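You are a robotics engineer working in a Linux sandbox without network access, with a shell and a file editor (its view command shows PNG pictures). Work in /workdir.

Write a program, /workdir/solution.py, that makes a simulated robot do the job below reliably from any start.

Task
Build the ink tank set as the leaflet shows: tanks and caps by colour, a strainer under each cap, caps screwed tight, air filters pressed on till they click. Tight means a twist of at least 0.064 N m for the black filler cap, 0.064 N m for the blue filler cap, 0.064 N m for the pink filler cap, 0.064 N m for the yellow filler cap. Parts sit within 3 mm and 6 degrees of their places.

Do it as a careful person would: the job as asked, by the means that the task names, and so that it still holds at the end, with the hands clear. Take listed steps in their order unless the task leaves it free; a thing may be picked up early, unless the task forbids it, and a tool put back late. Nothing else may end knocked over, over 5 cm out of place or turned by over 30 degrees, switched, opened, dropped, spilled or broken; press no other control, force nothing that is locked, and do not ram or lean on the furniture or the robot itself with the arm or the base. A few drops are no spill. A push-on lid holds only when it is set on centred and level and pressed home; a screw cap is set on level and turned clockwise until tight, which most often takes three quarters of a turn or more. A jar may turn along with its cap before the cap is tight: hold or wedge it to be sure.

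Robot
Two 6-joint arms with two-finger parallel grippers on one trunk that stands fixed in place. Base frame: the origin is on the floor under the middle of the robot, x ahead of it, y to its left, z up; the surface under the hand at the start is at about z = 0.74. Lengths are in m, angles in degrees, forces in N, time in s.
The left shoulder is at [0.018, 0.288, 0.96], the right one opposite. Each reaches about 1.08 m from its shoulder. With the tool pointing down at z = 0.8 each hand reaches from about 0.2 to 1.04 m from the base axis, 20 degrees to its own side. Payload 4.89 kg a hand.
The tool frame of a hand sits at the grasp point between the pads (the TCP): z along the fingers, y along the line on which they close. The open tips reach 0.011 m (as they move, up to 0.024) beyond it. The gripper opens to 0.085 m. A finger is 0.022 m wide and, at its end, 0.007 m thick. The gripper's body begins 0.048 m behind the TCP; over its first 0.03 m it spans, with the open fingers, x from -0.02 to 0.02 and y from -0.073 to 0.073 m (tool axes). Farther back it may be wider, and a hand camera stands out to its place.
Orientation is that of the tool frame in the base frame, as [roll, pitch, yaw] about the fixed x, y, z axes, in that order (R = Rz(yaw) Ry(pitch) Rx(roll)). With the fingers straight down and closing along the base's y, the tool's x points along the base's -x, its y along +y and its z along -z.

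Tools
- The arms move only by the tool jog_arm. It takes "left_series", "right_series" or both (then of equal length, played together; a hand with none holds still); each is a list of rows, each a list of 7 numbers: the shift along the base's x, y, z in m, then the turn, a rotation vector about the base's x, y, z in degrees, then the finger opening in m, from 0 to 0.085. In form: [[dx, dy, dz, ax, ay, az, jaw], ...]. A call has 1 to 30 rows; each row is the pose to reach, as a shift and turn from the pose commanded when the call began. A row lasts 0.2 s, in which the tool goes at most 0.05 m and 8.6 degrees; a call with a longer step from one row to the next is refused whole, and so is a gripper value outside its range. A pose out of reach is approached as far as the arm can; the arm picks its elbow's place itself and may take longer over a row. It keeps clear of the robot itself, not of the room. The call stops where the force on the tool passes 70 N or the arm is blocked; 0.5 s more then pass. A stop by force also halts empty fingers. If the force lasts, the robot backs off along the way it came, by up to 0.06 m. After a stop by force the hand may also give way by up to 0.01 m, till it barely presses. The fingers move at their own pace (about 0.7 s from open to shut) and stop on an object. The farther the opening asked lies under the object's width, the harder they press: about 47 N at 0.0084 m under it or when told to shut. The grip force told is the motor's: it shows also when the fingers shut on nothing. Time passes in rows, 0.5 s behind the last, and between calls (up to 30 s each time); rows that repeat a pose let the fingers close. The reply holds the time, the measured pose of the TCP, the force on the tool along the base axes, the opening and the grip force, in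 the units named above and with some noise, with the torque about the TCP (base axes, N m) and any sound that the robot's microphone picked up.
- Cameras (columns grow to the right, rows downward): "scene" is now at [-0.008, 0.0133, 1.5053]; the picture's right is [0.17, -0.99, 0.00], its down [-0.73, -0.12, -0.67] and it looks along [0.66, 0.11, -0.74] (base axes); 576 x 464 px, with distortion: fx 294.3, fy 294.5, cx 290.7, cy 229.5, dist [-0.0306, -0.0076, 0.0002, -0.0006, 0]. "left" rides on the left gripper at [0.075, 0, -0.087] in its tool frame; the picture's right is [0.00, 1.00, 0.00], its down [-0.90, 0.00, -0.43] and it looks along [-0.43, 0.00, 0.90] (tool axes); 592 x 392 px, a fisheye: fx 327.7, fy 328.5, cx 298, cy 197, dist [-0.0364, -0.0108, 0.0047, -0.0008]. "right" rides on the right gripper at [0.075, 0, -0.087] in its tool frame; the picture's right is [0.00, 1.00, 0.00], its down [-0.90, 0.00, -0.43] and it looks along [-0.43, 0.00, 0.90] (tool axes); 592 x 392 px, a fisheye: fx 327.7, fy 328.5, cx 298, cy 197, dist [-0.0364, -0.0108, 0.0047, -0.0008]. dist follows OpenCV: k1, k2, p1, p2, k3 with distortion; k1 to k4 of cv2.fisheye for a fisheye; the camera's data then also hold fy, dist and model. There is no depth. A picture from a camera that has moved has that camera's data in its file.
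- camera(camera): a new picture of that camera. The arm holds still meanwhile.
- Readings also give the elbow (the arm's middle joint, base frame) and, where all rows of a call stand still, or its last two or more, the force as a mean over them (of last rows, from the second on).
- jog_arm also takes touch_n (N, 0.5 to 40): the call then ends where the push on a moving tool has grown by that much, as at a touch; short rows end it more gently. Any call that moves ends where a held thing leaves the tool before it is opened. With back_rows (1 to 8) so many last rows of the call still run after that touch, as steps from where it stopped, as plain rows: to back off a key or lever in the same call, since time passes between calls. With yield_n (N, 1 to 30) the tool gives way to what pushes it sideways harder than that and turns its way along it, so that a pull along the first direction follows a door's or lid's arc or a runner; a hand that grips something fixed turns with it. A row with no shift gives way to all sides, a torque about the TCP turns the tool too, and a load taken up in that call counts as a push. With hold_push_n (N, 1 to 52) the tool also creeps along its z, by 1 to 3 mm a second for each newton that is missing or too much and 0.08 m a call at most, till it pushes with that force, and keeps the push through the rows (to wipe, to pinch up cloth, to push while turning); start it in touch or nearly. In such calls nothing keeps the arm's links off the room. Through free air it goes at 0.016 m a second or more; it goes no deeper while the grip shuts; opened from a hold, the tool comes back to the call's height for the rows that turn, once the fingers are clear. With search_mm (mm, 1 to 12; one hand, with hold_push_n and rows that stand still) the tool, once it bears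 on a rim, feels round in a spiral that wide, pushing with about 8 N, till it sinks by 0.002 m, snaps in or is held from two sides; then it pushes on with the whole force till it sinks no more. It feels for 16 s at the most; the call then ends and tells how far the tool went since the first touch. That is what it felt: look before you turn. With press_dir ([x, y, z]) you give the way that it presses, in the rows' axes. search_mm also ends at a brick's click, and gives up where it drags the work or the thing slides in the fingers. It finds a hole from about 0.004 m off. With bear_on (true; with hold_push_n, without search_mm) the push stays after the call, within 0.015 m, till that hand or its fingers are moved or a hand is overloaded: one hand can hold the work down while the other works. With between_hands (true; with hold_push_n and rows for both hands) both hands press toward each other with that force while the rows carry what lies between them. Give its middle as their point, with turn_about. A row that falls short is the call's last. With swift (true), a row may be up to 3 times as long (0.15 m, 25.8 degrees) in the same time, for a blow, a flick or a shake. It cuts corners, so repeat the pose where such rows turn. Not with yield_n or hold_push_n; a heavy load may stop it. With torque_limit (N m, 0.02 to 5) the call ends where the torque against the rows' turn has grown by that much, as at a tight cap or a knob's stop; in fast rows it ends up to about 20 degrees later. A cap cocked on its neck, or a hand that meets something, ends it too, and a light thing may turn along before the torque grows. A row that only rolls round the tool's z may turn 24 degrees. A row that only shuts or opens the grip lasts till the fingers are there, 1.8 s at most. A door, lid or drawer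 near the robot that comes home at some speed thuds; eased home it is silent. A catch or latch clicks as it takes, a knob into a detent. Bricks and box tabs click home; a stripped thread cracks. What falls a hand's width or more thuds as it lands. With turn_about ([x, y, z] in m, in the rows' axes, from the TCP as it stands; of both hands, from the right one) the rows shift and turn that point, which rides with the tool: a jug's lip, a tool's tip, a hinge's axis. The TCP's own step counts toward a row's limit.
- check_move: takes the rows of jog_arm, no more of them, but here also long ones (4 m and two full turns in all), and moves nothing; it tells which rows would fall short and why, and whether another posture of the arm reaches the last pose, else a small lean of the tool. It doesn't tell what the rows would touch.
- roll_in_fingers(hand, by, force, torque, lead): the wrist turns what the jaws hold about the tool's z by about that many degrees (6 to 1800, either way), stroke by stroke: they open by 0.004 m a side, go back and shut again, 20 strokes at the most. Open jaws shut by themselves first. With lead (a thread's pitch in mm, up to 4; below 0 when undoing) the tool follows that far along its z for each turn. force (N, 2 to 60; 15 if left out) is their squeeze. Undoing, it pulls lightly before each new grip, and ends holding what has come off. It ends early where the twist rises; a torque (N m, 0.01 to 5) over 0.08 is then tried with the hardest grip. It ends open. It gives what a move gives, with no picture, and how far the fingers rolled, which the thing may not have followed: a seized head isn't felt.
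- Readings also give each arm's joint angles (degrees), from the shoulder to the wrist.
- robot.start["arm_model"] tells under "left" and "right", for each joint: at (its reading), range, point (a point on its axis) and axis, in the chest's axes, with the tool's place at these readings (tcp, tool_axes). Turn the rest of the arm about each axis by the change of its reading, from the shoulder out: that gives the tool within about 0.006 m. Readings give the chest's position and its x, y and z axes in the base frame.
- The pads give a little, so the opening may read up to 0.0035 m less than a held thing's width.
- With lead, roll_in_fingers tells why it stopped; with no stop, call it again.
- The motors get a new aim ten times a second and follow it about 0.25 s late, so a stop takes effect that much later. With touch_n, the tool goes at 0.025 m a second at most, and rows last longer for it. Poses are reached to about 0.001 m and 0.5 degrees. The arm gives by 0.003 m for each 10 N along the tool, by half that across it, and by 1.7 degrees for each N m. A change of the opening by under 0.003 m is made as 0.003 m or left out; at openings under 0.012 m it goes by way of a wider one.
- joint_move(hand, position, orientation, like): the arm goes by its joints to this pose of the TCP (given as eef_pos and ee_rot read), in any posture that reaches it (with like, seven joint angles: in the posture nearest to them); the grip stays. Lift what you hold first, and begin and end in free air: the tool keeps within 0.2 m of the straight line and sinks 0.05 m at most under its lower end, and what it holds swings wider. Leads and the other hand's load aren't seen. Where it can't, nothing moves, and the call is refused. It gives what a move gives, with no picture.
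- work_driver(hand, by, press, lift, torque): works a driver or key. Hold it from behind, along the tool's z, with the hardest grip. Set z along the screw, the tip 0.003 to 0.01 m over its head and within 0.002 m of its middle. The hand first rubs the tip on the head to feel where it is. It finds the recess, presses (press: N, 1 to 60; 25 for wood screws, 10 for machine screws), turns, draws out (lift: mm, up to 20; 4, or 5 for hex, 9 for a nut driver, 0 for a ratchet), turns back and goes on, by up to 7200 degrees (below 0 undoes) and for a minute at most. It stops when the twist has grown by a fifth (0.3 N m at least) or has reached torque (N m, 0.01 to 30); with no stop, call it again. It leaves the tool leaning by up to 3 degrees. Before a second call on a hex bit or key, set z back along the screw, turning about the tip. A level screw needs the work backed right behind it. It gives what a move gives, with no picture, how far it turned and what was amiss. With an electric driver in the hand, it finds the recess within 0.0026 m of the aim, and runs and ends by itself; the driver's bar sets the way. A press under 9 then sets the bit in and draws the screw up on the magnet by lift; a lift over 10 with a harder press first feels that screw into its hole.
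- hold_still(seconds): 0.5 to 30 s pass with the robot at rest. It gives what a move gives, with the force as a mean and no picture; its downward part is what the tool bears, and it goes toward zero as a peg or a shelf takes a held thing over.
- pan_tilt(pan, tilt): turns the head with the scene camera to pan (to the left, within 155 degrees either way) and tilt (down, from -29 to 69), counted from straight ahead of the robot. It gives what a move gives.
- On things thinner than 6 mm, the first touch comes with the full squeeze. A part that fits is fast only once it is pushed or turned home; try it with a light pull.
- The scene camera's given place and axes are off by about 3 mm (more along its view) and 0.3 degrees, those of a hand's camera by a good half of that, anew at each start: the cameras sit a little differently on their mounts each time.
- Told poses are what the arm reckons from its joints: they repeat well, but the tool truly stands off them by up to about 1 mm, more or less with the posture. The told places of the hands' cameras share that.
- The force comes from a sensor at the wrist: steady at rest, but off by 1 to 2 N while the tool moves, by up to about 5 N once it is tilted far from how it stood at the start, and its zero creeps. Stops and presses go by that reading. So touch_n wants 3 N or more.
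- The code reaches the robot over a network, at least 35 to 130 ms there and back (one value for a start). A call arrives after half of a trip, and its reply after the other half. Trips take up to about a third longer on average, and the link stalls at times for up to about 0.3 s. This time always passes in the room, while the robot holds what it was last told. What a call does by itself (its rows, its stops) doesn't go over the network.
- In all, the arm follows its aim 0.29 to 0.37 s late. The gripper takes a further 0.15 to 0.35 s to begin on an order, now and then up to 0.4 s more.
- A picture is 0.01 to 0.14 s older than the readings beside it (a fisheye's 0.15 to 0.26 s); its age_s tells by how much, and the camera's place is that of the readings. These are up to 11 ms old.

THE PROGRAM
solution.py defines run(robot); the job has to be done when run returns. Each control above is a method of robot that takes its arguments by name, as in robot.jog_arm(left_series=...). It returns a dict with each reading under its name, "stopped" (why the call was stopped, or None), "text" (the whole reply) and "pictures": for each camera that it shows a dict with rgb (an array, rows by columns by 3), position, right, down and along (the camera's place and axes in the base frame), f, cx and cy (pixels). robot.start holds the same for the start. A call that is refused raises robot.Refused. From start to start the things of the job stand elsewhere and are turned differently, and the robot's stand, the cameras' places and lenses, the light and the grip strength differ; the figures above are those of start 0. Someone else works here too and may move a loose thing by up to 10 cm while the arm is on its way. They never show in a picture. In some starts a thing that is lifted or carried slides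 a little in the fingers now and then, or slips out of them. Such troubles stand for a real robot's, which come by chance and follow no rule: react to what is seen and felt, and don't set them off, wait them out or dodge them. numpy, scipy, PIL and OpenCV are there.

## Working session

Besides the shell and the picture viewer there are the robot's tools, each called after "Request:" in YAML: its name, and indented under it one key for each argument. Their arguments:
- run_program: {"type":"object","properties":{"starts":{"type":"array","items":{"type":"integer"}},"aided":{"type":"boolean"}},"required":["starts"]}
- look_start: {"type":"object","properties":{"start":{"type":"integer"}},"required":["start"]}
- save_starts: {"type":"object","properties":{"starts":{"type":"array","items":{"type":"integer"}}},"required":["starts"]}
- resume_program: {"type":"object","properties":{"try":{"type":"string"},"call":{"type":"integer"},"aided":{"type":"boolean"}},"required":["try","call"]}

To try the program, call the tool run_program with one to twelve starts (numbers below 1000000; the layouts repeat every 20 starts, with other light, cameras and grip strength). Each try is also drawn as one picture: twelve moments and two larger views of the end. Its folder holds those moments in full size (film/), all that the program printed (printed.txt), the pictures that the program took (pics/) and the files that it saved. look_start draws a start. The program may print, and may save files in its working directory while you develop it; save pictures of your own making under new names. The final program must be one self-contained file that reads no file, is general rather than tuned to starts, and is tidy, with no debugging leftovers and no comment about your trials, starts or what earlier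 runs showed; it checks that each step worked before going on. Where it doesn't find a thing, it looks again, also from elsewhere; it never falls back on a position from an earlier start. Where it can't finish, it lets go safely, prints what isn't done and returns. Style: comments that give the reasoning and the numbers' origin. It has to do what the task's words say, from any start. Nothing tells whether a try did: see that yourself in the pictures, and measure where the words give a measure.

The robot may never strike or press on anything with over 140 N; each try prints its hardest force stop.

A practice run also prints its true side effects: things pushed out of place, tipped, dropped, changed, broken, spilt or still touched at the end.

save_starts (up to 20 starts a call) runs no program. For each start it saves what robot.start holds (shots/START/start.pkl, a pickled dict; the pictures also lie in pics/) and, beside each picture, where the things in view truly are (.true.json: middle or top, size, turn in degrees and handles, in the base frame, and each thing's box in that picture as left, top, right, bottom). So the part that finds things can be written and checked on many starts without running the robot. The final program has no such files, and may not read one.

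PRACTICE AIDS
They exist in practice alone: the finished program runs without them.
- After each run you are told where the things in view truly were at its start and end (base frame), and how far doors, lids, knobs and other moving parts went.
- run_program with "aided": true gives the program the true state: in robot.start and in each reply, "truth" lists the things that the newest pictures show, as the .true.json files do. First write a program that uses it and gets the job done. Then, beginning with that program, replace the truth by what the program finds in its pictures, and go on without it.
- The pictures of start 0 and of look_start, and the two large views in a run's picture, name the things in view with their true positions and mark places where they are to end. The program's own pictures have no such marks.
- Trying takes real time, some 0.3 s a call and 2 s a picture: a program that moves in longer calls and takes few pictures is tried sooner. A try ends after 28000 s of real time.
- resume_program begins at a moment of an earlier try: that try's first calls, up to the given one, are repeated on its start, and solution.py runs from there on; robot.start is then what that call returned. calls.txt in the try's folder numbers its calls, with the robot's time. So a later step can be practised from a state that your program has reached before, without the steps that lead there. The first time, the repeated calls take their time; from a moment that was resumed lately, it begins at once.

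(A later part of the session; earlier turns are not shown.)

```bash
cd /workdir && sed -n 150,420p runs/012_start0/printed.txt | cut -c1-190
```

```text
  #88 t203 l insert n21 {'touch_n': 4} -> (689.4 128.4 831.2) y-83.7 l1.1 F[ 0.7  1.  -0.4] Tz0.010 w56.0/50.0 g23 ["stopped in row 8 (left hand): the force on the tool changed by as much as
  #89 t204 l insert n2  -> (689.9 128.7 837.2) y-83.7 l1.1 F[-0.4  0.2 -0.7] Tz-0.010 w56.0/50.0 g23 
  #90 t209 l insert n21 {'touch_n': 4} -> (690.4 128.6 814.2) y-83.7 l1.1 F[-0.3  0.3  0.8] Tz-0.020 w56.0/50.0 g23 ["stopped in row 21 (left hand): the force on the tool changed by as much 
  #91 t210 l ease<insert n1  -> (690.5 128.9 814.4) y-83.8 l1.4 F[-0.2 -0.6  0.9] Tz-0.020 w56.0/50.0 g23 
  #92 t212 l set_jaw<let_go<insert n3  -> (690.5 128.8 814.4) y-83.8 l1.4 F[-0.1 -0.7  0.7] Tz-0.010 w66.1/66.0 g0 
  #93 t214 l let_go<insert n4  -> (690.2 129.0 885.0) y-83.8 l1.4 F[-0.5 -0.4  0. ] Tz0.010 w66.1/66.0 g0 
>> inspect ['left', 'pink tank'] cpu 43
  #94 t218 l travel<view_set<inspect n15  -> (707.7 133.1 885.7) y6.3 l0.2 F[-0.3  0.  -0.3] Tz0.000 w66.1/66.0 g0 
  #95 l cam look<look<view_set
    fit confirm<sight<view_set 0.86/1059 [-0.04 -0.26  0.24 -0.03  0.15  0.02] (685.0 156.9 740.2) y-83.6 l0.2
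    fit inspect 1.00/272 [ 0.5   0.49 -0.42  0.05 -0.06 -0.22] (688.4 130.6 747.6) y-83.8 l0.1
>> install ['yellow tank', 3] cpu 43
>> pick ['yellow tank', ''] cpu 43
  #96 t220 l travel<pick<fetch n7  -> (692.5 376.6 885.4) y11.0 l0.2 F[0.3 0.3 0.6] Tz0.000 w68.8/68.0 g0 
  #97 t222 l travel<pick<fetch n6 {'touch_n': 6} -> (692.4 376.4 861.9) y11.0 l0.3 F[0.2 0.  0.6] Tz0.010 w68.8/68.0 g0 
  #98 l cam look<pick<fetch
    fit confirm<sight<pick 1.00/292 [ 1.7   1.86 -0.06 -0.04  0.21  0.08] (693.5 378.5 740.0) y11.3 l0.2
  #99 t223 l pick<fetch n1  -> (693.8 378.2 861.8) y11.5 l0.4 F[0.1 0.4 0.1] Tz0.010 w68.8/68.0 g0 
  #100 t227 l pick<fetch n14 {'touch_n': 5} -> (693.6 378.4 805.9) y11.5 l0.4 F[ 0.3 -0.4  1.1] Tz0.010 w68.8/68.0 g0 
  #101 t229 l set_jaw<pick<fetch n3  -> (693.6 378.4 805.9) y11.5 l0.3 F[ 0.2 -0.5  0.7] Tz0.010 w56.0/50.0 g23 
  #102 l cam look<pick<fetch
    fit confirm<pick<fetch 0.97/185 [ 0.04  1.03 -0.17 -0.02  0.18  0.21] (693.4 379.5 739.8) y11.5 l0.4
    fit fit_in_fingers<pick<fetch 0.97/185 [-0.05  0.02 -0.28  0.04  0.24 -0.05] (693.3 379.5 739.5) y11.5 l0.6
  #103 t231 l pick<fetch n5  -> (693.7 378.4 861.8) y11.5 l0.4 F[ 0.2 -0.3 -0.6] Tz0.010 w56.0/50.0 g23 
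    held (-0.3 1.0 66.1) y180.0 l179.9 ref (-0.3 1.0 66.4) y-180.0 l179.7
>> insert ['left', 'yellow tank', '', 3] cpu 43
  #104 t235 l travel<view_set<insert n16  -> (698.8 19.3 933.9) y-83.6 l0.3 F[-0.3  0.2  0.1] Tz0.000 w56.0/50.0 g24 
  #105 l cam look<look<view_set
    fit fit_in_fingers<look<view_set 0.84/178 [-0.51 -0.46 -0.02  0.44  0.16  0.22] (699.1 19.3 867.8) y-83.3 l0.2
    fit confirm<sight<view_set 0.93/249 [ 0.3   0.67  0.01 -0.29 -0.07 -0.22] (685.7 156.7 740.0) y-83.8 l0.3
  #106 t237 l travel<insert n3  -> (693.5 79.0 933.8) y-84.1 l0.3 F[-0.3 -0.4  0.2] Tz0.010 w56.0/50.0 g23 
  #107 t242 l travel<insert n20 {'touch_n': 6} -> (694.2 79.5 839.9) y-84.1 l0.3 F[0.  0.5 0.1] Tz0.020 w56.0/50.0 g24 
  #108 t243 l insert n2  -> (694.3 79.1 836.7) y-84.1 l0.3 F[ 0.2  0.5 -0.2] Tz0.000 w56.0/50.0 g23 
  #109 t248 l insert n21 {'touch_n': 4} -> (694.4 79.3 814.3) y-84.1 l0.7 F[ 0.  -0.3  0.9] Tz0.010 w56.0/50.0 g24 ["stopped in row 21 (left hand): the force on the tool changed by as much a
  #110 t249 l ease<insert n1  -> (694.4 79.3 814.3) y-84.1 l0.7 F[ 0.3 -0.1  0.4] Tz0.000 w56.0/50.0 g23 
  #111 t251 l set_jaw<let_go<insert n3  -> (694.1 79.3 814.3) y-84.1 l0.7 F[-0.7  0.2  0.1] Tz-0.010 w66.1/66.0 g0 
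  #112 t252 l let_go<insert n4  -> (694.0 79.1 885.9) y-84.1 l0.7 F[ 0.4 -0.3  0.5] Tz0.000 w66.1/66.0 g0 
>> inspect ['left', 'yellow tank'] cpu 43
  #113 t256 l travel<view_set<inspect n15  -> (713.6 81.3 885.1) y6.0 l0.1 F[-0.4  0.6  0.3] Tz-0.020 w66.1/66.0 g0 
  #114 l cam look<look<view_set
    fit confirm<sight<view_set 0.88/1185 [-0.47 -0.52  0.23  0.15 -0.   -0.07] (685.1 157.1 740.2) y-83.9 l0.2
    fit inspect 1.00/270 [ 0.07 -0.18 -0.85 -0.08 -0.07 -0.19] (693.3 79.5 747.2) y-84.1 l0.1
>> install ['cover plate', ''] cpu 44
>> pick ['cover plate', ''] cpu 44
  #115 t259 l travel<pick<fetch n11  -> (812.5 429.7 884.9) y83.0 l0.2 F[-0.2  0.5  0.5] Tz-0.010 w66.1/67.0 g0 
  #116 t264 l travel<pick<fetch n21 {'touch_n': 6} -> (812.4 429.5 787.8) y83.0 l0.2 F[ 0.5  0.2 -0.3] Tz0.020 w66.1/67.0 g0 
  #117 l cam look<pick<fetch
    fit confirm<sight<pick 0.91/354 [ 0.82  1.24  0.18  0.01  0.19 -0.13] (813.5 428.8 752.2) y-97.3 l0.2
  #118 t266 l pick<fetch n1  -> (813.7 428.8 787.7) y83.0 l0.3 F[-0.1 -0.4 -0.7] Tz0.010 w66.1/67.0 g0 
  #119 t267 l pick<fetch n5 {'touch_n': 5} -> (813.6 428.6 769.5) y82.6 l0.4 F[-0.4  0.5  0.7] Tz-0.010 w66.1/67.0 g0 
  #120 t270 l set_jaw<pick<fetch n3  -> (813.6 428.6 769.5) y82.6 l0.4 F[-0.6  0.9  0.6] Tz-0.020 w54.7/49.0 g23 
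  #121 l cam look<pick<fetch
    fit confirm<pick<fetch 0.82/294 [-0.08 -1.13  0.17 -0.01  0.11 -0.26] (812.4 429.0 752.4) y-97.5 l0.3
    fit fit_in_fingers<pick<fetch 0.80/292 [ 0.04 -0.    0.16 -0.03  0.17  0.  ] (812.4 429.0 752.5) y-97.5 l0.5
  #122 t271 l pick<fetch n2  -> (813.0 428.6 788.2) y82.6 l0.4 F[ 0.2 -0.2 -0.5] Tz-0.010 w54.7/49.0 g23 
    held (-0.1 1.2 17.1) y0.1 l179.8 ref (-0.1 1.2 17.0) y0.1 l179.8
>> insert ['left', 'cover plate', '', ''] cpu 44
  #123 t275 l travel<view_set<insert n13  -> (616.8 149.5 889.1) y96.1 l0.1 F[ 0.2  1.  -0.1] Tz0.000 w54.7/49.0 g23 
  #124 l cam look<look<view_set
    fit fit_in_fingers<look<view_set 0.50/299 [-0.06  0.24 -2.06 -0.01 -2.36  0.21] (615.8 149.6 869.9) y-83.8 l2.5
    fit confirm<sight<view_set 0.83/506 [ 1.02  0.28 -0.11 -0.03 -0.07 -0.42] (685.5 156.1 739.9) y-84.3 l0.1
  #125 t276 l travel<insert n3  -> (686.4 155.2 889.7) y95.6 l2.4 F[ 0.  0. -1.] Tz0.000 w54.7/49.0 g23 
  #126 t278 l travel<insert n6 {'touch_n': 6} -> (686.9 155.3 865.6) y95.6 l2.8 F[-0.1  0.1 -0.1] Tz-0.010 w54.7/49.0 g24 
  #127 t280 l insert n2  -> (686.8 155.2 862.5) y95.6 l2.8 F[ 0.1  0.3 -0.3] Tz0.020 w54.7/49.0 g23 
  #128 t285 l insert n21 {'touch_n': 4} -> (687.0 155.1 838.5) y95.6 l2.4 F[-0.2 -0.2  1.7] Tz0.000 w54.7/49.0 g23 
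  #129 t286 l insert n2 {'touch_n': 4} -> (686.6 155.1 838.4) y95.6 l2.3 F[ 0.4 -0.5  0.9] Tz0.010 w54.7/49.0 g23 ["stopped in row 2 (left hand): the force on the tool changed by as much as 
  #130 t287 l ease<insert n1  -> (686.6 155.0 838.8) y95.7 l2.6 F[-0.1 -0.3  1.3] Tz0.030 w54.7/49.0 g23 
  #131 t289 l set_jaw<let_go<insert n3  -> (686.6 155.0 838.8) y95.7 l2.6 F[ 0.  -0.2  0.3] Tz0.010 w64.8/64.7 g0 
  #132 t290 l let_go<insert n3  -> (686.5 155.1 886.2) y95.7 l2.6 F[ 0.1  0.3 -0.7] Tz-0.020 w64.8/64.7 g0 
>> feel ['left', '', ''] cpu 44
  #133 t294 l travel<feel<press_plate n13  -> (684.0 208.4 891.8) y5.5 l0.1 F[ 0.5 -0.7 -0.1] Tz0.010 w0.0/0.0 g28 
  #134 t296 l travel<feel<press_plate n8 {'touch_n': 6} -> (684.5 208.2 858.8) y5.6 l0.2 F[-0.5  0.   0.2] Tz0.000 w0.0/0.0 g28 
  #135 t300 l feel<press_plate n16 {'touch_n': 4} -> (684.5 208.3 847.4) y5.6 l0.2 F[ 0.  -0.4  0.7] Tz-0.010 w0.0/0.0 g37 ["stopped in row 16 (left hand): the force on the tool changed by a
  #136 t302 l feel<press_plate n5 {'hold_push_n': 12} -> (684.6 208.3 847.3) y5.5 l0.2 F[-2.5  0.1 11.3] Tz-0.030 w0.0/0.0 g37 
  #137 t303 l feel<press_plate n2  -> (684.3 208.1 889.6) y5.6 l0.2 F[-0.1 -0.2 -0.6] Tz0.010 w0.0/0.0 g28 
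    height 0.3
>> feel ['left', '', ''] cpu 44
  #138 t304 l travel<feel<press_plate n4  -> (694.7 104.9 892.6) y5.5 l0.3 F[ 0.   0.5 -0.3] Tz0.000 w0.0/0.0 g28 
  #139 t307 l travel<feel<press_plate n8 {'touch_n': 6} -> (694.6 104.8 859.0) y5.6 l0.3 F[ 0.4 -0.7  0.4] Tz0.000 w0.0/0.0 g28 
  #140 t311 l feel<press_plate n17 {'touch_n': 4} -> (695.2 104.6 847.4) y5.6 l0.3 F[-0.3  0.5  1.3] Tz0.000 w0.0/0.0 g37 ["stopped in row 17 (left hand): the force on the tool changed by as
  #141 t313 l feel<press_plate n5 {'hold_push_n': 12} -> (695.5 104.4 847.2) y5.6 l0.1 F[-2.8  1.4 12.5] Tz0.010 w0.0/0.0 g37 
  #142 t314 l feel<press_plate n2  -> (694.1 105.4 890.3) y5.6 l0.3 F[-0.4  0.6 -0.4] Tz-0.010 w0.0/0.0 g28 
    height 0.2
>> inspect ['left', 'cover plate'] cpu 44
  #143 t316 l travel<view_set<inspect n5  -> (705.0 158.2 892.2) y5.9 l0.0 F[0.1 0.2 0.4] Tz0.000 w0.0/0.0 g28 
  #144 l cam look<look<view_set
    fit confirm<sight<view_set 0.81/1190 [-1.28 -0.4   0.15 -0.09  0.1   0.4 ] (685.0 157.4 740.2) y-83.9 l0.1
    fit inspect 0.64/425 [ 0.23  0.11  0.12  0.09  0.05 -0.26] (685.1 157.1 818.1) y-84.2 l0.1
>> install ['strainer', 0] cpu 44
>> pick ['strainer', ''] cpu 44
  #145 t320 l travel<pick<fetch n9  -> (641.6 -174.4 891.4) y-29.9 l0.0 F[0.9 0.7 0. ] Tz0.000 w32.0/32.2 g0 
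  #146 t324 l travel<pick<fetch n20 {'touch_n': 6} -> (642.0 -174.2 799.4) y-29.8 l0.1 F[-0.2  0.4  0.8] Tz0.000 w32.0/32.2 g0 
  #147 l cam look<pick<fetch
    fit confirm<sight<pick 0.96/110 [ 2.99  4.01 -0.04 -0.01  0.    0.  ] (645.2 -170.0 740.0) y-0.0 l0.0
  #148 t325 l pick<fetch n1  -> (645.1 -169.7 799.5) y-29.8 l0.1 F[-0.2  0.1  0. ] Tz0.020 w32.0/32.2 g0 
  #149 t327 l pick<fetch n5 {'touch_n': 5} -> (645.2 -169.7 782.9) y-29.8 l0.1 F[-0.1  0.3  0.2] Tz0.020 w32.0/32.2 g0 
  #150 t330 l set_jaw<pick<fetch n3  -> (645.2 -169.7 782.8) y-29.8 l0.1 F[ 0.   0.  -0.1] Tz0.020 w20.3/16.0 g18 
  #151 l cam look<pick<fetch
    fit confirm<pick<fetch 0.83/99 [ 0.31  0.97 -0.01 -0.   -0.01  0.  ] (645.5 -169.0 739.9) y0.0 l0.0
    fit fit_in_fingers<pick<fetch 0.85/99 [ 0.6  -0.02 -0.46 -0.   -0.73 -0.  ] (646.0 -169.3 739.5) y-29.8 l0.7
  #152 t331 l pick<fetch n2  -> (645.0 -169.4 799.2) y-29.8 l0.1 F[0.8 0.4 0.3] Tz-0.010 w20.3/16.0 g18 
    held (0.1 0.8 42.9) y-180.0 l179.9 ref (-0.5 0.8 43.3) y-180.0 l179.4
>> insert ['left', 'strainer', '', 0] cpu 44
  #153 t335 l travel<view_set<insert n15  -> (686.3 235.7 910.7) y6.0 l0.2 F[0.6 0.2 0.2] Tz-0.020 w20.3/16.0 g18 
  #154 l cam look<look<view_set
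    fit fit_in_fingers<look<view_set 0.75/97 [ 1.39  0.26 -0.65 -0.26 -0.82 -0.  ] (687.4 236.8 867.2) y6.0 l0.8
    fit confirm<sight<view_set 0.82/1195 [ 0.61 -0.11  0.11 -0.08 -0.25 -0.07] (685.0 156.8 740.1) y-84.0 l0.3
    fit insert 0.88/51 [-0.53 -0.02  0.    0.    0.    0.  ] (676.7 234.8 748.0) y-84.0 l0.0
  #155 t336 l travel<insert n2  -> (665.9 233.2 910.2) y6.0 l0.3 F[0.6 0.1 0.6] Tz-0.010 w20.3/16.0 g18 
  #156 t338 l travel<insert n6 {'touch_n': 6} -> (666.2 233.2 889.0) y6.0 l0.3 F[ 0.5 -0.3  0.1] Tz0.020 w20.3/16.0 g19 
  #157 t340 l insert n2  -> (666.1 233.2 886.0) y6.0 l0.3 F[0.2 0.5 0.2] Tz0.000 w20.3/16.0 g18 
  #158 t344 l insert n21 {'touch_n': 4} -> (665.8 232.9 865.9) y6.0 l0.2 F[-0.4  0.1  1.6] Tz0.000 w20.3/16.0 g18 ["stopped in row 20 (left hand): the force on the tool changed by as much as
  #159 t345 l ease<insert n1  -> (665.8 232.9 865.9) y6.0 l0.3 F[-0.3  0.3  0.8] Tz0.010 w20.3/16.0 g18 
  #160 t348 l set_jaw<let_go<insert n3  -> (665.9 232.9 866.0) y6.0 l0.1 F[ 0.  -0.3  0.6] Tz0.010 w30.4/30.3 g0 
  #161 t349 l let_go<insert n3  -> (665.9 232.3 892.0) y6.0 l0.1 F[ 0.7 -0.3 -0.1] Tz0.010 w30.4/30.3 g0 
>> inspect ['left', 'strainer'] cpu 45
  #162 t350 l travel<view_set<inspect n4  -> (685.0 235.6 892.1) y6.0 l0.1 F[-0.3  0.   0.1] Tz0.010 w30.4/30.3 g0 
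  #163 l cam look<look<view_set
    fit confirm<sight<view_set 0.80/1237 [ 0.15 -0.05  0.25 -0.11 -0.25 -0.11] (684.9 156.6 740.3) y-84.1 l0.3
    fit inspect 1.00/61 [-0.53  0.04  0.6   0.02 -0.04  0.  ] (665.7 234.0 823.6) y-84.1 l0.0
>> install ['strainer', 1] cpu 45
>> pick ['strainer', ''] cpu 45
  #164 t354 l travel<pick<fetch n10  -> (726.2 -123.4 891.8) y-30.0 l0.3 F[0.6 0.  0.4] Tz-0.010 w33.1/32.2 g0 
  #165 t358 l travel<pick<fetch n20 {'touch_n': 6} -> (727.1 -123.1 799.3) y-30.0 l0.2 F[-0.2 -0.1 -0.5] Tz0.000 w33.1/32.2 g0 
  #166 l cam look<pick<fetch
    fit confirm<sight<pick 0.95/111 [ 2.    2.52 -0.04 -0.    0.    0.  ] (728.7 -120.8 740.0) y-0.0 l0.0
  #167 t360 l pick<fetch n1  -> (728.7 -120.8 799.4) y-30.0 l0.2 F[0.2 0.1 0.2] Tz0.010 w33.1/32.2 g0 
  #168 t362 l pick<fetch n5 {'touch_n': 5} -> (728.6 -121.0 782.4) y-30.0 l0.2 F[ 0.   0.5 -0.5] Tz0.000 w33.1/32.2 g0 
  #169 t364 l set_jaw<pick<fetch n3  -> (728.5 -120.9 782.3) y-30.0 l0.4 F[-0.6  0.3  0. ] Tz0.010 w20.0/16.0 g18 
  #170 l cam look<pick<fetch
    fit confirm<pick<fetch 0.79/98 [ 0.77  0.69 -0.02 -0.   -0.    0.  ] (729.5 -120.1 739.9) y-0.0 l0.0
    fit fit_in_fingers<pick<fetch 0.84/97 [ 0.76  0.   -0.56 -0.02 -0.9  -0.  ] (730.2 -120.4 739.4) y-30.0 l0.9
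  #171 t365 l pick<fetch n2  -> (728.6 -120.9 798.8) y-30.0 l0.4 F[ 0.3  0.3 -0.4] Tz-0.010 w20.0/16.0 g18 
    held (-0.3 0.9 42.4) y-180.0 l179.6 ref (-1.1 0.9 42.9) y180.0 l179.2
>> insert ['left', 'strainer', '', 1] cpu 45
  #172 t368 l travel<view_set<insert n12  -> (690.8 182.4 910.3) y6.0 l0.8 F[ 0.6 -0.3  0. ] Tz0.000 w20.0/16.0 g18 
  #173 l cam look<look<view_set
    fit fit_in_fingers<look<view_set 0.85/97 [ 1.22  0.07 -0.77 -0.08 -0.66 -0.  ] (692.6 184.0 867.2) y6.0 l1.1
    fit confirm<sight<view_set 0.81/1283 [-0.14  0.13  0.28 -0.07 -0.1   0.06] (685.0 156.8 740.3) y-84.0 l0.1
    fit insert 0.92/90 [-0.42  0.29  0.    0.    0.    0.  ] (682.6 183.1 748.0) y-84.0 l0.0
  #174 t370 l travel<insert n2  -> (671.8 180.6 910.6) y6.0 l0.4 F[ 0.2  0.3 -0.8] Tz0.000 w20.0/16.0 g17 
  #175 t372 l travel<insert n6 {'touch_n': 6} -> (671.3 180.8 888.4) y6.0 l0.4 F[-0.4  0.2  0.3] Tz0.000 w20.0/16.0 g18 
  #176 t373 l insert n2  -> (671.6 180.5 885.5) y6.0 l0.4 F[-0.3 -0.3  1.1] Tz0.020 w20.0/16.0 g18 
  #177 t378 l insert n21 {'touch_n': 4} -> (671.6 180.4 865.0) y6.0 l0.4 F[-0.3  0.1  0.6] Tz0.020 w20.0/16.0 g18 ["stopped in row 21 (left hand): the force on the tool changed by as much as
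  #178 t379 l ease<insert n1  -> (671.6 180.4 865.0) y6.0 l0.4 F[-0.5  0.2  0.2] Tz0.010 w20.0/16.0 g18 
  #179 t380 l set_jaw<let_go<insert n3  -> (671.6 180.4 865.0) y6.0 l0.4 F[-0.6  0.3  0. ] Tz0.010 w30.4/30.0 g0 
  #180 t382 l let_go<insert n3  -> (671.4 180.6 892.0) y6.0 l0.4 F[-0.1 -0.1  0.7] Tz0.000 w30.4/30.0 g0 
>> inspect ['left', 'strainer'] cpu 45
  #181 t383 l travel<view_set<inspect n4  -> (691.7 184.1 891.7) y6.0 l0.2 F[0.3 0.1 0.1] Tz-0.010 w30.4/30.0 g0 
  #182 l cam look<look<view_set
    fit confirm<sight<view_set 0.77/1282 [-0.17  0.03  0.25  0.   -0.03  0.08] (685.0 156.9 740.3) y-83.9 l0.0
    fit inspect 0.54/61 [-0.31 -0.15  0.08  0.02 -0.02  0.  ] (671.7 182.1 823.1) y-83.9 l0.0
>> install ['strainer', 2] cpu 46
>> pick ['strainer', ''] cpu 46
  #183 t386 l travel<pick<fetch n8  -> (776.8 -80.3 891.8) y-15.0 l0.1 F[0.1 0.5 0.1] Tz0.000 w33.1/32.2 g0 
  #184 t391 l travel<pick<fetch n20 {'touch_n': 6} -> (777.6 -80.1 799.1) y-15.0 l0.2 F[0.4 0.2 0.5] Tz0.010 w33.1/32.2 g0 
  #185 l cam look<pick<fetch
    fit confirm<sight<pick 0.96/110 [ 2.59  2.79  0.01 -0.01 -0.02  0.  ] (780.1 -77.2 740.0) y0.0 l0.0
  #186 t392 l pick<fetch n1  -> (780.0 -76.9 799.3) y-15.0 l0.2 F[ 0.4 -0.1  0.7] Tz0.000 w33.1/32.2 g0 
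  #187 t394 l pick<fetch n5 {'touch_n': 5} -> (779.9 -77.2 782.5) y-15.0 l0.2 F[-0.2  0.2  0.1] Tz0.000 w33.1/32.2 g0 
  #188 t396 l set_jaw<pick<fetch n3  -> (780.1 -77.3 782.7) y-15.0 l0.4 F[ 0.4  0.  -0.3] Tz0.010 w20.3/16.0 g18 
  #189 l cam look<pick<fetch
    fit confirm<pick<fetch 0.81/97 [-0.07  1.11  0.01 -0.01 -0.03  0.  ] (780.0 -76.1 740.0) y0.0 l0.0
    fit fit_in_fingers<pick<fetch 0.82/95 [ 0.37 -0.    0.1  -0.01 -1.1  -0.  ] (780.4 -76.2 740.1) y-15.0 l1.1
  #190 t397 l pick<fetch n2  -> (779.9 -77.3 798.9) y-15.0 l0.4 F[-0.1 -0.9 -0.4] Tz0.000 w20.3/16.0 g18 
    held (0.2 1.4 42.7) y-180.0 l179.6 ref (-0.1 1.3 42.6) y-180.0 l178.7
>> insert ['left', 'strainer', '', 2] cpu 46
  #191 t400 l travel<view_set<insert n10  -> (696.7 130.7 910.5) y5.8 l0.1 F[0.5 0.3 0.5] Tz-0.010 w20.3/16.0 g18 
  #192 l cam look<look<view_set
    fit fit_in_fingers<look<view_set 0.81/97 [ 0.59  0.02 -0.47 -0.01  0.03  0.  ] (696.8 132.1 867.4) y5.8 l0.3
    fit confirm<sight<view_set 0.80/1297 [ 0.19 -0.    0.17 -0.06  0.13  0.02] (685.1 156.7 740.2) y-83.9 l0.1
    fit insert 0.93/90 [0.52 0.42 0.   0.   0.   0.  ] (688.3 130.4 748.0) y-83.9 l0.0
  #193 t401 l travel<insert n2  -> (677.9 128.3 910.9) y5.9 l0.1 F[0.3 0.4 0.4] Tz0.000 w20.3/16.0 g18 
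  #194 t403 l travel<insert n6 {'touch_n': 6} -> (677.6 128.4 889.2) y6.2 l0.3 F[0.5 0.2 0.3] Tz0.010 w20.3/16.0 g18 
  #195 t404 l insert n2  -> (677.6 128.4 885.8) y6.2 l0.3 F[0.3 0.6 0.6] Tz-0.010 w20.3/16.0 g18 
  #196 t409 l insert n21 {'touch_n': 4} -> (677.9 128.3 865.7) y6.2 l0.3 F[-1.  -0.8  0.6] Tz0.010 w20.3/16.0 g18 ["stopped in row 20 (left hand): the force on the tool changed by as much as
  #197 t410 l ease<insert n1  -> (677.9 128.3 865.7) y6.2 l0.3 F[-0.8 -0.9  0. ] Tz0.010 w20.3/16.0 g18 
  #198 t412 l set_jaw<let_go<insert n3  -> (677.9 128.4 865.7) y6.2 l0.3 F[-0.7 -0.5 -0.1] Tz0.010 w30.4/30.3 g0 
  #199 t413 l let_go<insert n3  -> (677.6 128.3 891.8) y6.2 l0.3 F[-0.2  0.3 -0.8] Tz-0.020 w30.4/30.3 g0 
>> inspect ['left', 'strainer'] cpu 46
  #200 t415 l travel<view_set<inspect n4  -> (697.4 131.5 891.9) y6.2 l0.3 F[-0.2 -0.2 -0.1] Tz-0.010 w30.4/30.3 g0 
  #201 l cam look<look<view_set
    fit confirm<sight<view_set 0.79/1308 [ 0.02 -0.01  0.36  0.05 -0.03 -0.01] (685.1 156.7 740.4) y-83.9 l0.1
    fit inspect 1.00/38 [-0.1   0.01 -0.33 -0.01 -0.02  0.  ] (677.5 129.5 822.7) y-83.9 l0.0
>> install ['strainer', 3] cpu 46
>> pick ['strainer', ''] cpu 46
  #202 t418 l travel<pick<fetch n9  -> (688.7 -191.2 892.8) y-30.0 l0.3 F[0.  0.5 0.4] Tz-0.010 w33.1/32.2 g0 
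  #203 t423 l travel<pick<fetch n20 {'touch_n': 6} -> (689.5 -191.4 799.2) y-30.0 l0.2 F[-0.5 -1.   0.5] Tz0.010 w33.1/32.2 g0 
  #204 l cam look<pick<fetch
    fit confirm<sight<pick 0.93/111 [ 1.63  2.24 -0.06 -0.    0.01  0.  ] (690.9 -189.2 739.9) y-0.0 l0.0
  #205 t424 l pick<fetch n1  -> (691.2 -188.9 799.2) y-30.0 l0.2 F[-0.9 -0.3  0.4] Tz-0.010 w33.1/32.2 g0 
  #206 t426 l pick<fetch n5 {'touch_n': 5} -> (691.1 -189.7 781.9) y-30.0 l0.2 F[0.4 0.3 0.6] Tz0.000 w33.1/32.2 g0 
  #207 t427 l set_jaw<pick<fetch n3  -> (691.1 -189.6 782.1) y-30.0 l0.2 F[0.3 0.4 0.8] Tz0.000 w20.3/16.0 g18 
  #208 l cam look<pick<fetch
    fit confirm<pick<fetch 0.87/97 [ 0.58  0.68 -0.01 -0.   -0.01  0.  ] (691.5 -188.5 739.9) y0.0 l0.0
    fit fit_in_fingers<pick<fetch 0.88/95 [ 0.65  0.   -0.43 -0.   -0.9  -0.  ] (692.1 -188.8 739.5) y-30.0 l0.9
  #209 t429 l pick<fetch n2  -> (691.1 -189.5 799.1) y-30.0 l0.2 F[-0.3  0.2 -0.2] Tz-0.020 w20.3/16.0 g18 
    held (0.1 1.2 42.2) y180.0 l179.8 ref (-0.6 1.2 42.6) y-180.0 l178.9
>> insert ['left', 'strainer', '', 3] cpu 46
  #210 t432 l travel<view_set<insert n11  -> (702.1 78.8 909.8) y6.2 l0.3 F[-0.2 -0.1 -0.4] Tz-0.020 w20.3/16.0 g18 
  #211 l cam look<look<view_set
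    fit fit_in_fingers<look<view_set 0.73/97 [ 0.84  0.05 -0.23 -0.05  0.06  0.  ] (702.5 80.2 867.4) y6.2 l0.2
    fit confirm<sight<view_set 0.83/1308 [-0.12  0.31  0.26  0.05  0.08 -0.06] (685.4 156.9 740.3) y-84.0 l0.1
    fit insert 0.90/90 [ 0.07  0.04 -0.    0.    0.    0.  ] (693.6 79.2 748.0) y-84.0 l0.0
  #212 t433 l travel<insert n2  -> (683.4 76.8 909.4) y6.1 l0.3 F[0.3 0.4 0.8] Tz-0.010 w20.3/16.0 g18 
  #213 t435 l travel<insert n6 {'touch_n': 6} -> (683.1 76.5 888.2) y6.1 l0.3 F[-0.4 -0.4  0.2] Tz0.000 w20.3/16.0 g18 
  #214 t436 l insert n2  -> (683.1 76.6 885.1) y6.1 l0.3 F[0.2 0.5 0.4] Tz0.010 w20.3/16.0 g18 
  #215 t441 l insert n21 {'touch_n': 4} -> (683.2 77.0 865.1) y6.1 l0.3 F[0.7 0.5 0.9] Tz0.000 w20.3/16.0 g18 ["stopped in row 21 (left hand): the force on the tool changed by as much as was
  #216 t442 l ease<insert n1  -> (683.2 76.9 865.2) y6.1 l0.3 F[0.7 0.5 0.8] Tz0.000 w20.3/16.0 g18 
  #217 t444 l set_jaw<let_go<insert n3  -> (683.0 77.0 865.1) y5.8 l0.1 F[-0.4 -0.5 -0.1] Tz0.000 w30.1/30.3 g0 
  #218 t445 l let_go<insert n3  -> (682.9 77.0 892.6) y5.8 l0.1 F[ 0.5 -0.2  0.2] Tz0.000 w30.1/30.3 g0 
>> inspect ['left', 'strainer'] cpu 47
  #219 t447 l travel<view_set<inspect n4  -> (702.6 80.2 891.9) y5.8 l0.1 F[0.4 0.2 0.7] Tz0.010 w30.1/30.3 g0 
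  #220 l cam look<look<view_set
    fit confirm<sight<view_set 0.79/1321 [-0.27 -0.1   0.28 -0.08  0.03  0.12] (685.2 157.1 740.3) y-83.9 l0.1
    fit inspect 1.00/61 [ 0.03  0.63 -0.3  -0.04 -0.04  0.  ] (683.5 78.5 822.7) y-83.9 l0.1
>> install ['black cap', 0] cpu 47
>> pick ['black cap', ''] cpu 47
  #221 t451 l travel<pick<fetch n12  -> (656.2 6.2 891.3) y-75.0 l0.2 F[0.4 0.5 0. ] Tz0.000 w41.2/40.8 g0 
  #222 t456 l travel<pick<fetch n20 {'touch_n': 6} -> (656.1 6.2 798.6) y-74.9 l0.2 F[0.5 0.2 0.7] Tz-0.010 w41.2/40.8 g0 
  #223 l cam look<pick<fetch
    fit confirm<sight<pick 0.94/86 [ 1.15  1.52 -0.07 -0.03 -0.01  0.  ] (657.4 7.6 739.9) y0.0 l0.0
  #224 t457 l pick<fetch n1  -> (657.4 8.0 798.7) y-74.9 l0.2 F[0.3 0.  0.9] Tz0.000 w41.2/40.8 g0 
  #225 t459 l pick<fetch n6 {'touch_n': 5} -> (657.4 8.3 775.3) y-74.9 l0.2 F[-0.3  0.1  0.8] Tz0.000 w41.2/40.8 g0 
  #226 t461 l set_jaw<pick<fetch n3  -> (657.3 8.3 775.3) y-74.9 l0.2 F[-0.5 -0.2  0.7] Tz0.000 w28.4/22.3 g28 
  #227 l cam look<pick<fetch
    fit confirm<pick<fetch 0.75/52 [ 0.1  -0.19 -0.06 -0.01  0.    0.  ] (657.5 7.4 739.9) y0.0 l0.0
    fit fit_in_fingers<pick<fetch 0.87/54 [ 0.68 -0.07 -1.    0.05 -1.15  0.  ] (657.6 6.7 738.9) y-74.9 l1.2
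  #228 t462 l pick<fetch n2  -> (657.4 7.2 798.3) y-74.9 l0.2 F[-0.1  0.  -0.2] Tz0.020 w28.4/22.3 g27 
    held (-0.9 0.1 35.4) y-180.0 l179.8 ref (-1.6 -0.0 36.4) y-180.0 l178.8
>> insert ['left', 'black cap', '', 0] cpu 47
  #229 t466 l travel<view_set<insert n16  -> (685.1 235.7 903.1) y6.0 l0.2 F[ 0.3 -0.7 -0.1] Tz0.000 w28.4/22.3 g27 
  #230 l cam look<look<view_set
    fit fit_in_fingers<look<view_set 0.24/55 [ 0.47  0.03 -0.95 -0.01  0.15  0.  ] (686.6 235.9 866.7) y6.0 l0.1
Again, since the black cap doesn't sit in the fingers as it did
>> free_hands [] cpu 47
>> set_down ['left'] cpu 47
  #231 t469 l travel<set_down<free_hands n7  -> (796.9 152.1 903.3) y-10.5 l0.2 F[ 0.1  0.1 -0.2] Tz0.000 w28.4/22.3 g28 
  #232 l cam look<look<set_down
    fit fit_in_fingers<look<set_down 0.25/55 [ 0.82  0.03 -1.34 -0.02 -2.04 -0.  ] (798.8 151.8 866.5) y-10.5 l2.2
Again, since the black cap doesn't sit in the fingers as it did
>> free_hands [] cpu 47
>> set_down ['left'] cpu 47
  #233 t471 l travel<set_down<free_hands n4  -> (796.9 152.1 903.4) y-10.5 l0.2 F[-0.1  0.2 -0.2] Tz0.000 w28.4/22.3 g27 
  #234 l cam look<look<set_down
    fit fit_in_fingers<look<set_down 0.25/55 [ 0.94  0.04 -1.39 -0.02 -1.96 -0.  ] (798.9 151.8 866.6) y-10.5 l2.2
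Again, since the black cap doesn't sit in the fingers as it did
>> free_hands [] cpu 47
>> set_down ['left'] cpu 47
  #235 t472 l travel<set_down<free_hands n4  -> (796.9 152.1 903.4) y-10.5 l0.2 F[ 0.   0.3 -0.2] Tz0.000 w28.4/22.3 g27 
  #236 l cam look<look<set_down
    fit fit_in_fingers<look<set_down 0.27/55 [ 0.82  0.02 -1.32 -0.01 -2.18 -0.  ] (798.8 151.8 866.6) y-10.5 l2.4
Again, since the black cap doesn't sit in the fingers as it did
>> free_hands [] cpu 47
>> set_down ['left'] cpu 47
  #237 t474 l travel<set_down<free_hands n4  -> (796.9 152.2 903.4) y-10.5 l0.2 F[-0.2  0.5 -0.1] Tz0.010 w28.4/22.3 g28 
  #238 l cam look<look<set_down
    fit fit_in_fingers<look<set_down 0.27/55 [ 0.97  0.04 -1.44 -0.02 -2.05 -0.  ] (798.9 151.9 866.5) y-10.5 l2.3
Again, since the black cap doesn't sit in the fingers as it did
>> free_hands [] cpu 47
>> set_down ['left'] cpu 47
  #239 t476 l travel<set_down<free_hands n4  -> (797.7 152.2 903.3) y-10.0 l0.2 F[-0.2  0.6  0.3] Tz0.010 w28.4/22.3 g28 
  #240 l cam look<look<set_down
    fit fit_in_fingers<look<set_down 0.46/56 [ 0.73  0.3  -1.1  -0.11 -2.03  0.  ] (799.5 152.2 866.8) y-10.0 l2.2
  #241 t477 l travel<set_down<free_hands n2  -> (797.7 152.2 903.3) y-10.0 l0.2 F[-0.1  0.8  0.1] Tz0.010 w28.4/22.3 g28 
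  #242 t483 l travel<set_down<free_hands n21 {'touch_n': 6} -> (797.4 152.0 798.5) y-10.0 l0.4 F[-0.4  0.7 -0.1] Tz0.000 w28.4/22.3 g27 
  #243 t484 l travel<set_down<free_hands n4 {'touch_n': 6} -> (797.3 152.1 783.6) y-10.0 l0.4 F[-0.6 -0.2  1. ] Tz0.000 w28.4/22.3 g28 
  #244 t487 l set_down<free_hands n15 {'touch_n': 4} -> (797.2 152.2 775.3) y-10.0 l0.4 F[ 0.1 -0.1  0.6] Tz0.020 w28.4/22.3 g27 ["stopped in row 13 (left hand): the force on the tool change
  #245 t488 l ease<set_down<free_hands n1  -> (797.1 152.2 775.3) y-10.0 l0.4 F[0.1 0.4 0.5] Tz0.020 w28.4/22.3 g28 
  #246 t490 l set_jaw<let_go<set_down n3  -> (797.1 152.2 775.2) y-10.3 l0.2 F[0.  0.7 0.3] Tz0.010 w38.3/38.4 g0 
  #247 t492 l let_go<set_down<free_hands n6  -> (797.2 152.2 891.5) y-10.3 l0.2 F[-0.3  0.6  0.1] Tz0.010 w38.3/38.4 g0 
```

```bash
cd /workdir && grep -n "install \[" runs/012_start0/printed.txt | tr '\n' ';' ; echo; awk '/install \[.blue cap/{f=1} /install \[.pink cap/{f=0} f' runs/012_start0/printed.txt | cut -c1-170
```

```text
40:>> install ['black tank', 0] cpu 41;84:>> install ['blue tank', 1] cpu 42;117:>> install ['pink tank', 2] cpu 43;161:>> install ['yellow tank', 3] cpu 43;192:>> install ['cover plate', ''] cpu 44;238:>> install ['strainer', 0] cpu 44;270:>> install ['strainer', 1] cpu 45;302:>> install ['strainer', 2] cpu 46;334:>> install ['strainer', 3] cpu 46;366:>> install ['black cap', 0] cpu 47;495:>> install ['blue cap', 1] cpu 49;580:>> install ['pink cap', 2] cpu 50;669:>> install ['yellow cap', 3] cpu 51;782:>> install ['air filter', 0] cpu 52;822:>> install ['air filter', 1] cpu 53;863:>> install ['air filter', 2] cpu 54;903:>> install ['air filter', 3] cpu 55;
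>> install ['blue cap', 1] cpu 49
>> pick ['blue cap', ''] cpu 49
  #307 t621 l travel<pick<fetch n13  -> (597.8 -279.0 890.6) y-45.1 l0.2 F[ 0.2  0.4 -0.6] Tz0.000 w40.9/40.8 g0 
  #308 t626 l travel<pick<fetch n20 {'touch_n': 6} -> (598.5 -279.9 798.2) y-45.1 l0.2 F[ 0.6  0.2 -0.3] Tz0.010 w40.9/40.8 g0 
  #309 l cam look<pick<fetch
    fit confirm<sight<pick 0.98/86 [ 1.32  5.09 -0.06 -0.04 -0.    0.  ] (599.7 -274.3 739.9) y0.0 l0.0
  #310 t627 l pick<fetch n1  -> (599.7 -274.5 798.4) y-45.1 l0.1 F[-0.3  0.4  0.1] Tz-0.010 w40.9/40.8 g0 
  #311 t629 l pick<fetch n6 {'touch_n': 5} -> (599.9 -274.3 775.2) y-45.1 l0.2 F[0.4 0.1 0.5] Tz-0.010 w40.9/40.8 g0 
  #312 t631 l set_jaw<pick<fetch n3  -> (599.9 -274.3 775.2) y-45.1 l0.2 F[0.5 0.2 0.8] Tz0.000 w28.8/22.3 g26 
  #313 l cam look<pick<fetch
    fit confirm<pick<fetch 0.83/64 [ 0.8   0.18 -0.1  -0.02 -0.01  0.  ] (600.5 -274.2 739.8) y0.0 l0.0
    fit fit_in_fingers<pick<fetch 0.83/66 [ 0.36 -0.01 -0.28  0.   -1.14  0.  ] (600.8 -274.4 739.6) y-45.1 l1.1
  #314 t633 l pick<fetch n2  -> (599.5 -274.2 798.8) y-45.1 l0.2 F[-0.1  0.3  0. ] Tz-0.010 w28.8/22.3 g26 
    held (-0.4 0.4 35.4) y180.0 l179.8 ref (-0.8 0.4 35.6) y180.0 l178.7
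>> insert ['left', 'blue cap', '', 1] cpu 49
  #315 t637 l travel<view_set<insert n16  -> (691.1 183.1 903.2) y5.9 l0.3 F[ 0.1 -0.2  0. ] Tz-0.020 w28.8/22.3 g25 
  #316 l cam look<look<view_set
    fit fit_in_fingers<look<view_set 0.68/65 [ 0.98  0.48 -0.59 -0.22 -0.31  0.  ] (692.2 184.2 867.2) y5.9 l0.3
    fit confirm<sight<view_set 0.80/1248 [ 0.05  0.12  0.26  0.1  -0.26 -0.02] (685.1 156.7 740.3) y-83.9 l0.3
    fit insert 0.93/28 [-0.85 -0.48  0.    0.    0.    0.  ] (681.7 183.4 748.0) y-83.9 l0.0
  #317 t638 l travel<insert n2  -> (670.3 181.1 903.4) y5.9 l0.3 F[-0.2  0.   0. ] Tz0.010 w28.8/22.3 g25 
  #318 t640 l travel<insert n4 {'touch_n': 6} -> (670.2 181.7 889.5) y6.3 l0.3 F[-0.2  0.   1.3] Tz0.000 w28.8/22.3 g26 
  #319 t641 l insert n2  -> (670.3 181.6 886.8) y6.4 l0.3 F[0.3 0.  0.1] Tz0.000 w28.8/22.3 g25 
  #320 t646 l insert n21 {'touch_n': 4} -> (670.5 181.1 866.7) y6.4 l0.2 F[-0.1 -0.5  1.2] Tz-0.010 w28.8/22.3 g25 ["stopped in row 21 (left hand): the force on the tool 
  #321 t647 l ease<insert n1  -> (670.4 181.6 866.7) y6.4 l0.2 F[-0.1 -1.5  0.5] Tz-0.010 w28.8/22.3 g25 
  #322 t649 l set_jaw<let_go<insert n3  -> (670.4 181.5 866.7) y6.4 l0.5 F[-0.3  0.1  0.5] Tz0.000 w39.2/38.8 g0 
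  #323 t650 l let_go<insert n2  -> (670.2 181.5 890.6) y6.4 l0.4 F[ 0.1 -0.4  0.1] Tz-0.020 w39.2/38.8 g0 
>> screw ['left', 'blue cap'] cpu 49
  #324 t655 l travel<screw n20  -> (670.6 181.7 890.5) y150.1 l0.1 F[0.7 0.  0.1] Tz-0.020 w39.2/40.8 g0 
  #325 t657 l travel<screw n7 {'touch_n': 6} -> (670.8 181.6 863.9) y150.1 l0.1 F[0.  0.2 1.2] Tz-0.010 w39.2/40.8 g0 
  #326 t658 l screw n1  -> (670.8 181.6 864.1) y150.1 l0.1 F[ 0.1 -0.1  1.1] Tz-0.010 w39.2/40.8 g0 
  #327 t660 l twist<screw n0 {'seconds': 1.0} -> (670.8 181.6 864.0) y150.1 l0.1 F[0.1 0.  1.1] Tz-0.010 w39.2/40.8 g0 
  #328 t662 l set_jaw<screw n3  -> (670.8 181.6 864.1) y150.6 l0.1 F[0.  0.4 0.5] Tz-0.010 w28.8/22.3 g28 
  #329 t667 l twisted<stroke<screw n18 {'hold_push_n': 8, 'torque_limit': 0.08} -> (672.2 181.6 862.9) y10.7 l0.4 F[ 1.9 -1.   6.9] Tz0.000 w28.8/22.3 g28 
  #330 t668 l twist<stroke<screw n0 {'seconds': 1.0} -> (672.2 181.7 862.8) y10.6 l0.4 F[ 2.  -1.   6.8] Tz0.000 w28.8/22.3 g28 
  #331 t673 l twisted<stroke<screw n17 {'hold_push_n': 8, 'torque_limit': 0.08} -> (671.2 180.3 861.7) y-124.6 l0.3 F[-1.5 -1.1  7.7] Tz0.000 w28.8/22.3 g28 
  #332 t674 l twist<stroke<screw n0 {'seconds': 1.0} -> (671.3 180.3 861.7) y-124.8 l0.3 F[-1.  -1.   7.5] Tz-0.010 w28.8/22.3 g28 
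  #333 t675 l ease<screw n1  -> (671.4 180.4 861.8) y-124.7 l0.3 F[ 0.4 -1.   2. ] Tz-0.010 w28.8/22.3 g27 
  #334 t677 l set_jaw<screw n3  -> (671.2 181.7 860.7) y-124.7 l0.3 F[ 0.5  0.4 -0.5] Tz-0.020 w41.2/40.8 g0 
  #335 t682 l screw n21  -> (670.4 181.3 861.4) y40.1 l0.3 F[ 0.7  0.1 -0.3] Tz-0.010 w41.2/40.8 g0 
  #336 t686 l screw n14  -> (670.4 181.4 864.5) y150.4 l0.2 F[0.5 0.  0.1] Tz-0.020 w41.2/40.8 g0 
  #337 t687 l twist<screw n0 {'seconds': 1.0} -> (670.4 181.4 864.5) y150.4 l0.2 F[0.5 0.2 0.3] Tz-0.020 w41.2/40.8 g0 
  #338 t690 l set_jaw<screw n3  -> (670.3 181.3 864.5) y150.4 l0.2 F[0.4 0.3 0.4] Tz-0.010 w28.8/22.3 g28 
  #339 t695 l twisted<stroke<screw n18 {'hold_push_n': 8, 'torque_limit': 0.08} -> (671.3 181.5 863.6) y10.5 l0.5 F[ 1.9 -2.1  7.6] Tz0.000 w28.8/22.3 g28 
  #340 t696 l twist<stroke<screw n0 {'seconds': 1.0} -> (671.4 181.8 863.6) y10.5 l0.4 F[ 1.7 -1.5  8. ] Tz0.000 w28.8/22.3 g28 
  #341 t701 l twisted<stroke<screw n17 {'hold_push_n': 8, 'torque_limit': 0.08} -> (670.4 180.8 862.3) y-124.4 l0.3 F[-1.1 -1.9  7.7] Tz-0.020 w28.8/22.3 g28 
  #342 t702 l twist<stroke<screw n0 {'seconds': 1.0} -> (670.5 180.9 862.3) y-124.5 l0.4 F[-0.7 -2.   7.1] Tz-0.010 w28.8/22.3 g27 
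  #343 t703 l ease<screw n1  -> (670.3 181.0 862.3) y-124.6 l0.5 F[ 1.6 -1.5  3. ] Tz-0.030 w28.8/22.3 g27 
  #344 t705 l set_jaw<screw n3  -> (670.3 181.8 860.3) y-124.6 l0.2 F[-0.6 -0.2  0.4] Tz-0.010 w40.9/40.8 g0 
  #345 t710 l screw n21  -> (670.1 181.6 862.9) y40.3 l0.1 F[-0.3 -0.5  0. ] Tz-0.020 w40.9/40.8 g0 
  #346 t714 l screw n14  -> (670.2 181.7 864.5) y150.2 l0.1 F[-0.5  0.4 -0.1] Tz0.000 w40.9/40.8 g0 
  #347 t715 l twist<screw n0 {'seconds': 1.0} -> (670.3 181.7 864.4) y150.2 l0.1 F[-0.2  0.5  0. ] Tz0.000 w40.9/40.8 g0 
  #348 t717 l set_jaw<screw n3  -> (670.2 181.7 864.5) y150.2 l0.1 F[-0.4  0.3  0. ] Tz-0.010 w28.8/22.3 g28 
  #349 t722 l twisted<stroke<screw n18 {'hold_push_n': 8, 'torque_limit': 0.08} -> (671.9 181.9 863.2) y10.5 l0.5 F[ 1.8 -1.6  8.1] Tz0.000 w28.8/22.3 g28 
  #350 t723 l twist<stroke<screw n0 {'seconds': 1.0} -> (672.0 182.0 863.2) y10.4 l0.4 F[ 1.8 -1.4  8.3] Tz-0.010 w28.8/22.3 g28 
  #351 t725 l twisted<stroke<screw n17 {'hold_push_n': 8, 'torque_limit': 0.08} -> (671.9 181.4 863.3) y-6.5 l0.4 F[1.  0.  1.7] Tz-0.090 w28.8/22.3 g28 ['stopped in row 
  #352 t726 l twist<stroke<screw n0 {'seconds': 1.0} -> (671.9 181.4 863.4) y-6.1 l0.4 F[0.9 0.  1.3] Tz-0.060 w28.8/22.3 g27 
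  #353 t727 l twisted<stroke<screw n1 {'hold_push_n': 12} -> (673.0 180.9 863.2) y-9.6 l0.5 F[1.6 0.3 7.1] Tz0.080 w28.8/22.3 g27 
  #354 t729 l twist<stroke<screw n0 {'seconds': 1.0} -> (673.1 180.9 863.2) y-9.7 l0.5 F[1.5 0.4 7.2] Tz0.060 w28.8/22.3 g27 
  #355 t730 l twisted<stroke<screw n1 {'hold_push_n': 12} -> (673.2 180.9 863.1) y-13.6 l0.8 F[ 1.5 -1.5 10.1] Tz0.100 w28.4/22.3 g27 
  #356 t732 l twist<stroke<screw n0 {'seconds': 1.0} -> (673.2 180.9 863.1) y-13.6 l0.8 F[ 1.6 -2.   9.9] Tz0.100 w28.4/22.3 g28 
  #357 t733 l twisted<stroke<screw n1 {'hold_push_n': 12} -> (673.4 181.1 862.3) y-17.5 l0.7 F[ 0.5 -3.1 11.4] Tz0.090 w28.4/22.3 g27 
  #358 t734 l twist<stroke<screw n0 {'seconds': 1.0} -> (673.4 181.1 862.3) y-17.6 l0.8 F[ 0.4 -3.  11.2] Tz0.090 w28.4/22.3 g27 
  #359 t735 l twisted<stroke<screw n1 {'hold_push_n': 12} -> (673.3 180.8 861.9) y-21.4 l0.8 F[ 0.7 -2.3 11.3] Tz0.120 w28.4/22.3 g27 
  #360 t737 l twist<stroke<screw n0 {'seconds': 1.0} -> (673.3 180.8 861.9) y-21.5 l0.8 F[ 0.5 -2.3 11.5] Tz0.110 w28.4/22.3 g26 
  #361 t738 l twisted<stroke<screw n1 {'hold_push_n': 12} -> (672.9 180.7 861.7) y-25.4 l0.6 F[-0.1 -1.8 11.4] Tz0.110 w28.8/22.3 g26 
  #362 t740 l twist<stroke<screw n0 {'seconds': 1.0} -> (672.9 180.7 861.7) y-25.4 l0.6 F[ 0.4 -1.7 11.5] Tz0.100 w28.8/22.3 g26 
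  #363 t740 l twisted<stroke<screw n1 {'hold_push_n': 12} -> (672.8 180.3 861.1) y-29.8 l0.6 F[-0.2 -1.3 10.8] Tz0.120 w28.8/22.3 g25 
  #364 t742 l twist<stroke<screw n0 {'seconds': 1.0} -> (672.7 180.4 861.1) y-29.8 l0.6 F[ 0.1 -1.2  9.9] Tz0.120 w28.8/22.3 g26 
  #365 t743 l twisted<stroke<screw n1 {'hold_push_n': 12} -> (672.9 180.2 860.3) y-33.3 l0.5 F[ 0.4 -1.8  9.7] Tz0.210 w28.8/22.3 g25 
  #366 t745 l twist<stroke<screw n0 {'seconds': 1.0} -> (672.9 180.2 860.3) y-33.4 l0.4 F[ 0.7 -1.5 10.1] Tz0.200 w28.8/22.3 g26 
  #367 t746 l ease<screw n1  -> (672.6 180.3 860.4) y-33.5 l0.6 F[ 1.7 -1.5  4.2] Tz0.230 w28.8/22.3 g25 
  #368 t748 l set_jaw<screw n3  -> (672.6 180.3 860.5) y-33.3 l0.6 F[-0.1  0.3  0.4] Tz-0.020 w40.3/40.8 g0 
  #369 t749 l screw n1  -> (672.1 181.7 888.4) y-33.8 l0.6 F[0.  0.9 0.4] Tz-0.020 w40.3/40.8 g0 
>> feel ['left', ''] cpu 49
  #370 t751 l travel<feel<screw n6  -> (669.8 182.2 892.1) y5.6 l0.2 F[ 0.  -0.2 -0.2] Tz0.000 w0.0/0.0 g34 
  #371 t752 l travel<feel<screw n3 {'touch_n': 6} -> (670.2 182.3 887.1) y6.1 l0.2 F[ 0.4 -0.2  0.3] Tz0.020 w0.0/0.0 g33 
  #372 t756 l feel<screw n17 {'touch_n': 4} -> (670.2 182.0 874.6) y6.1 l0.2 F[-0.1 -0.1  0.8] Tz0.000 w0.0/0.0 g36 ["stopped in row 17 (left hand): the force on the tool
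  #373 t758 l feel<screw n1  -> (670.1 182.1 891.9) y6.1 l0.2 F[-0.3 -0.5 -1.1] Tz-0.010 w0.0/0.0 g33 
    height 0.0
>> inspect ['left', 'blue cap'] cpu 49
  #374 t759 l travel<view_set<inspect n4  -> (690.4 183.7 892.1) y6.1 l0.3 F[-0.2  0.9 -0.1] Tz-0.020 w0.0/0.0 g33 
  #375 l cam look<look<view_set
    fit confirm<sight<view_set 0.81/1181 [-0.47 -0.15  0.22  0.2  -0.14 -0.01] (684.9 157.2 740.2) y-83.9 l0.2
    fit inspect 0.98/86 [-0.11  0.54 -1.17  0.12  0.01  0.  ] (671.0 182.2 824.8) y-83.9 l0.1
```

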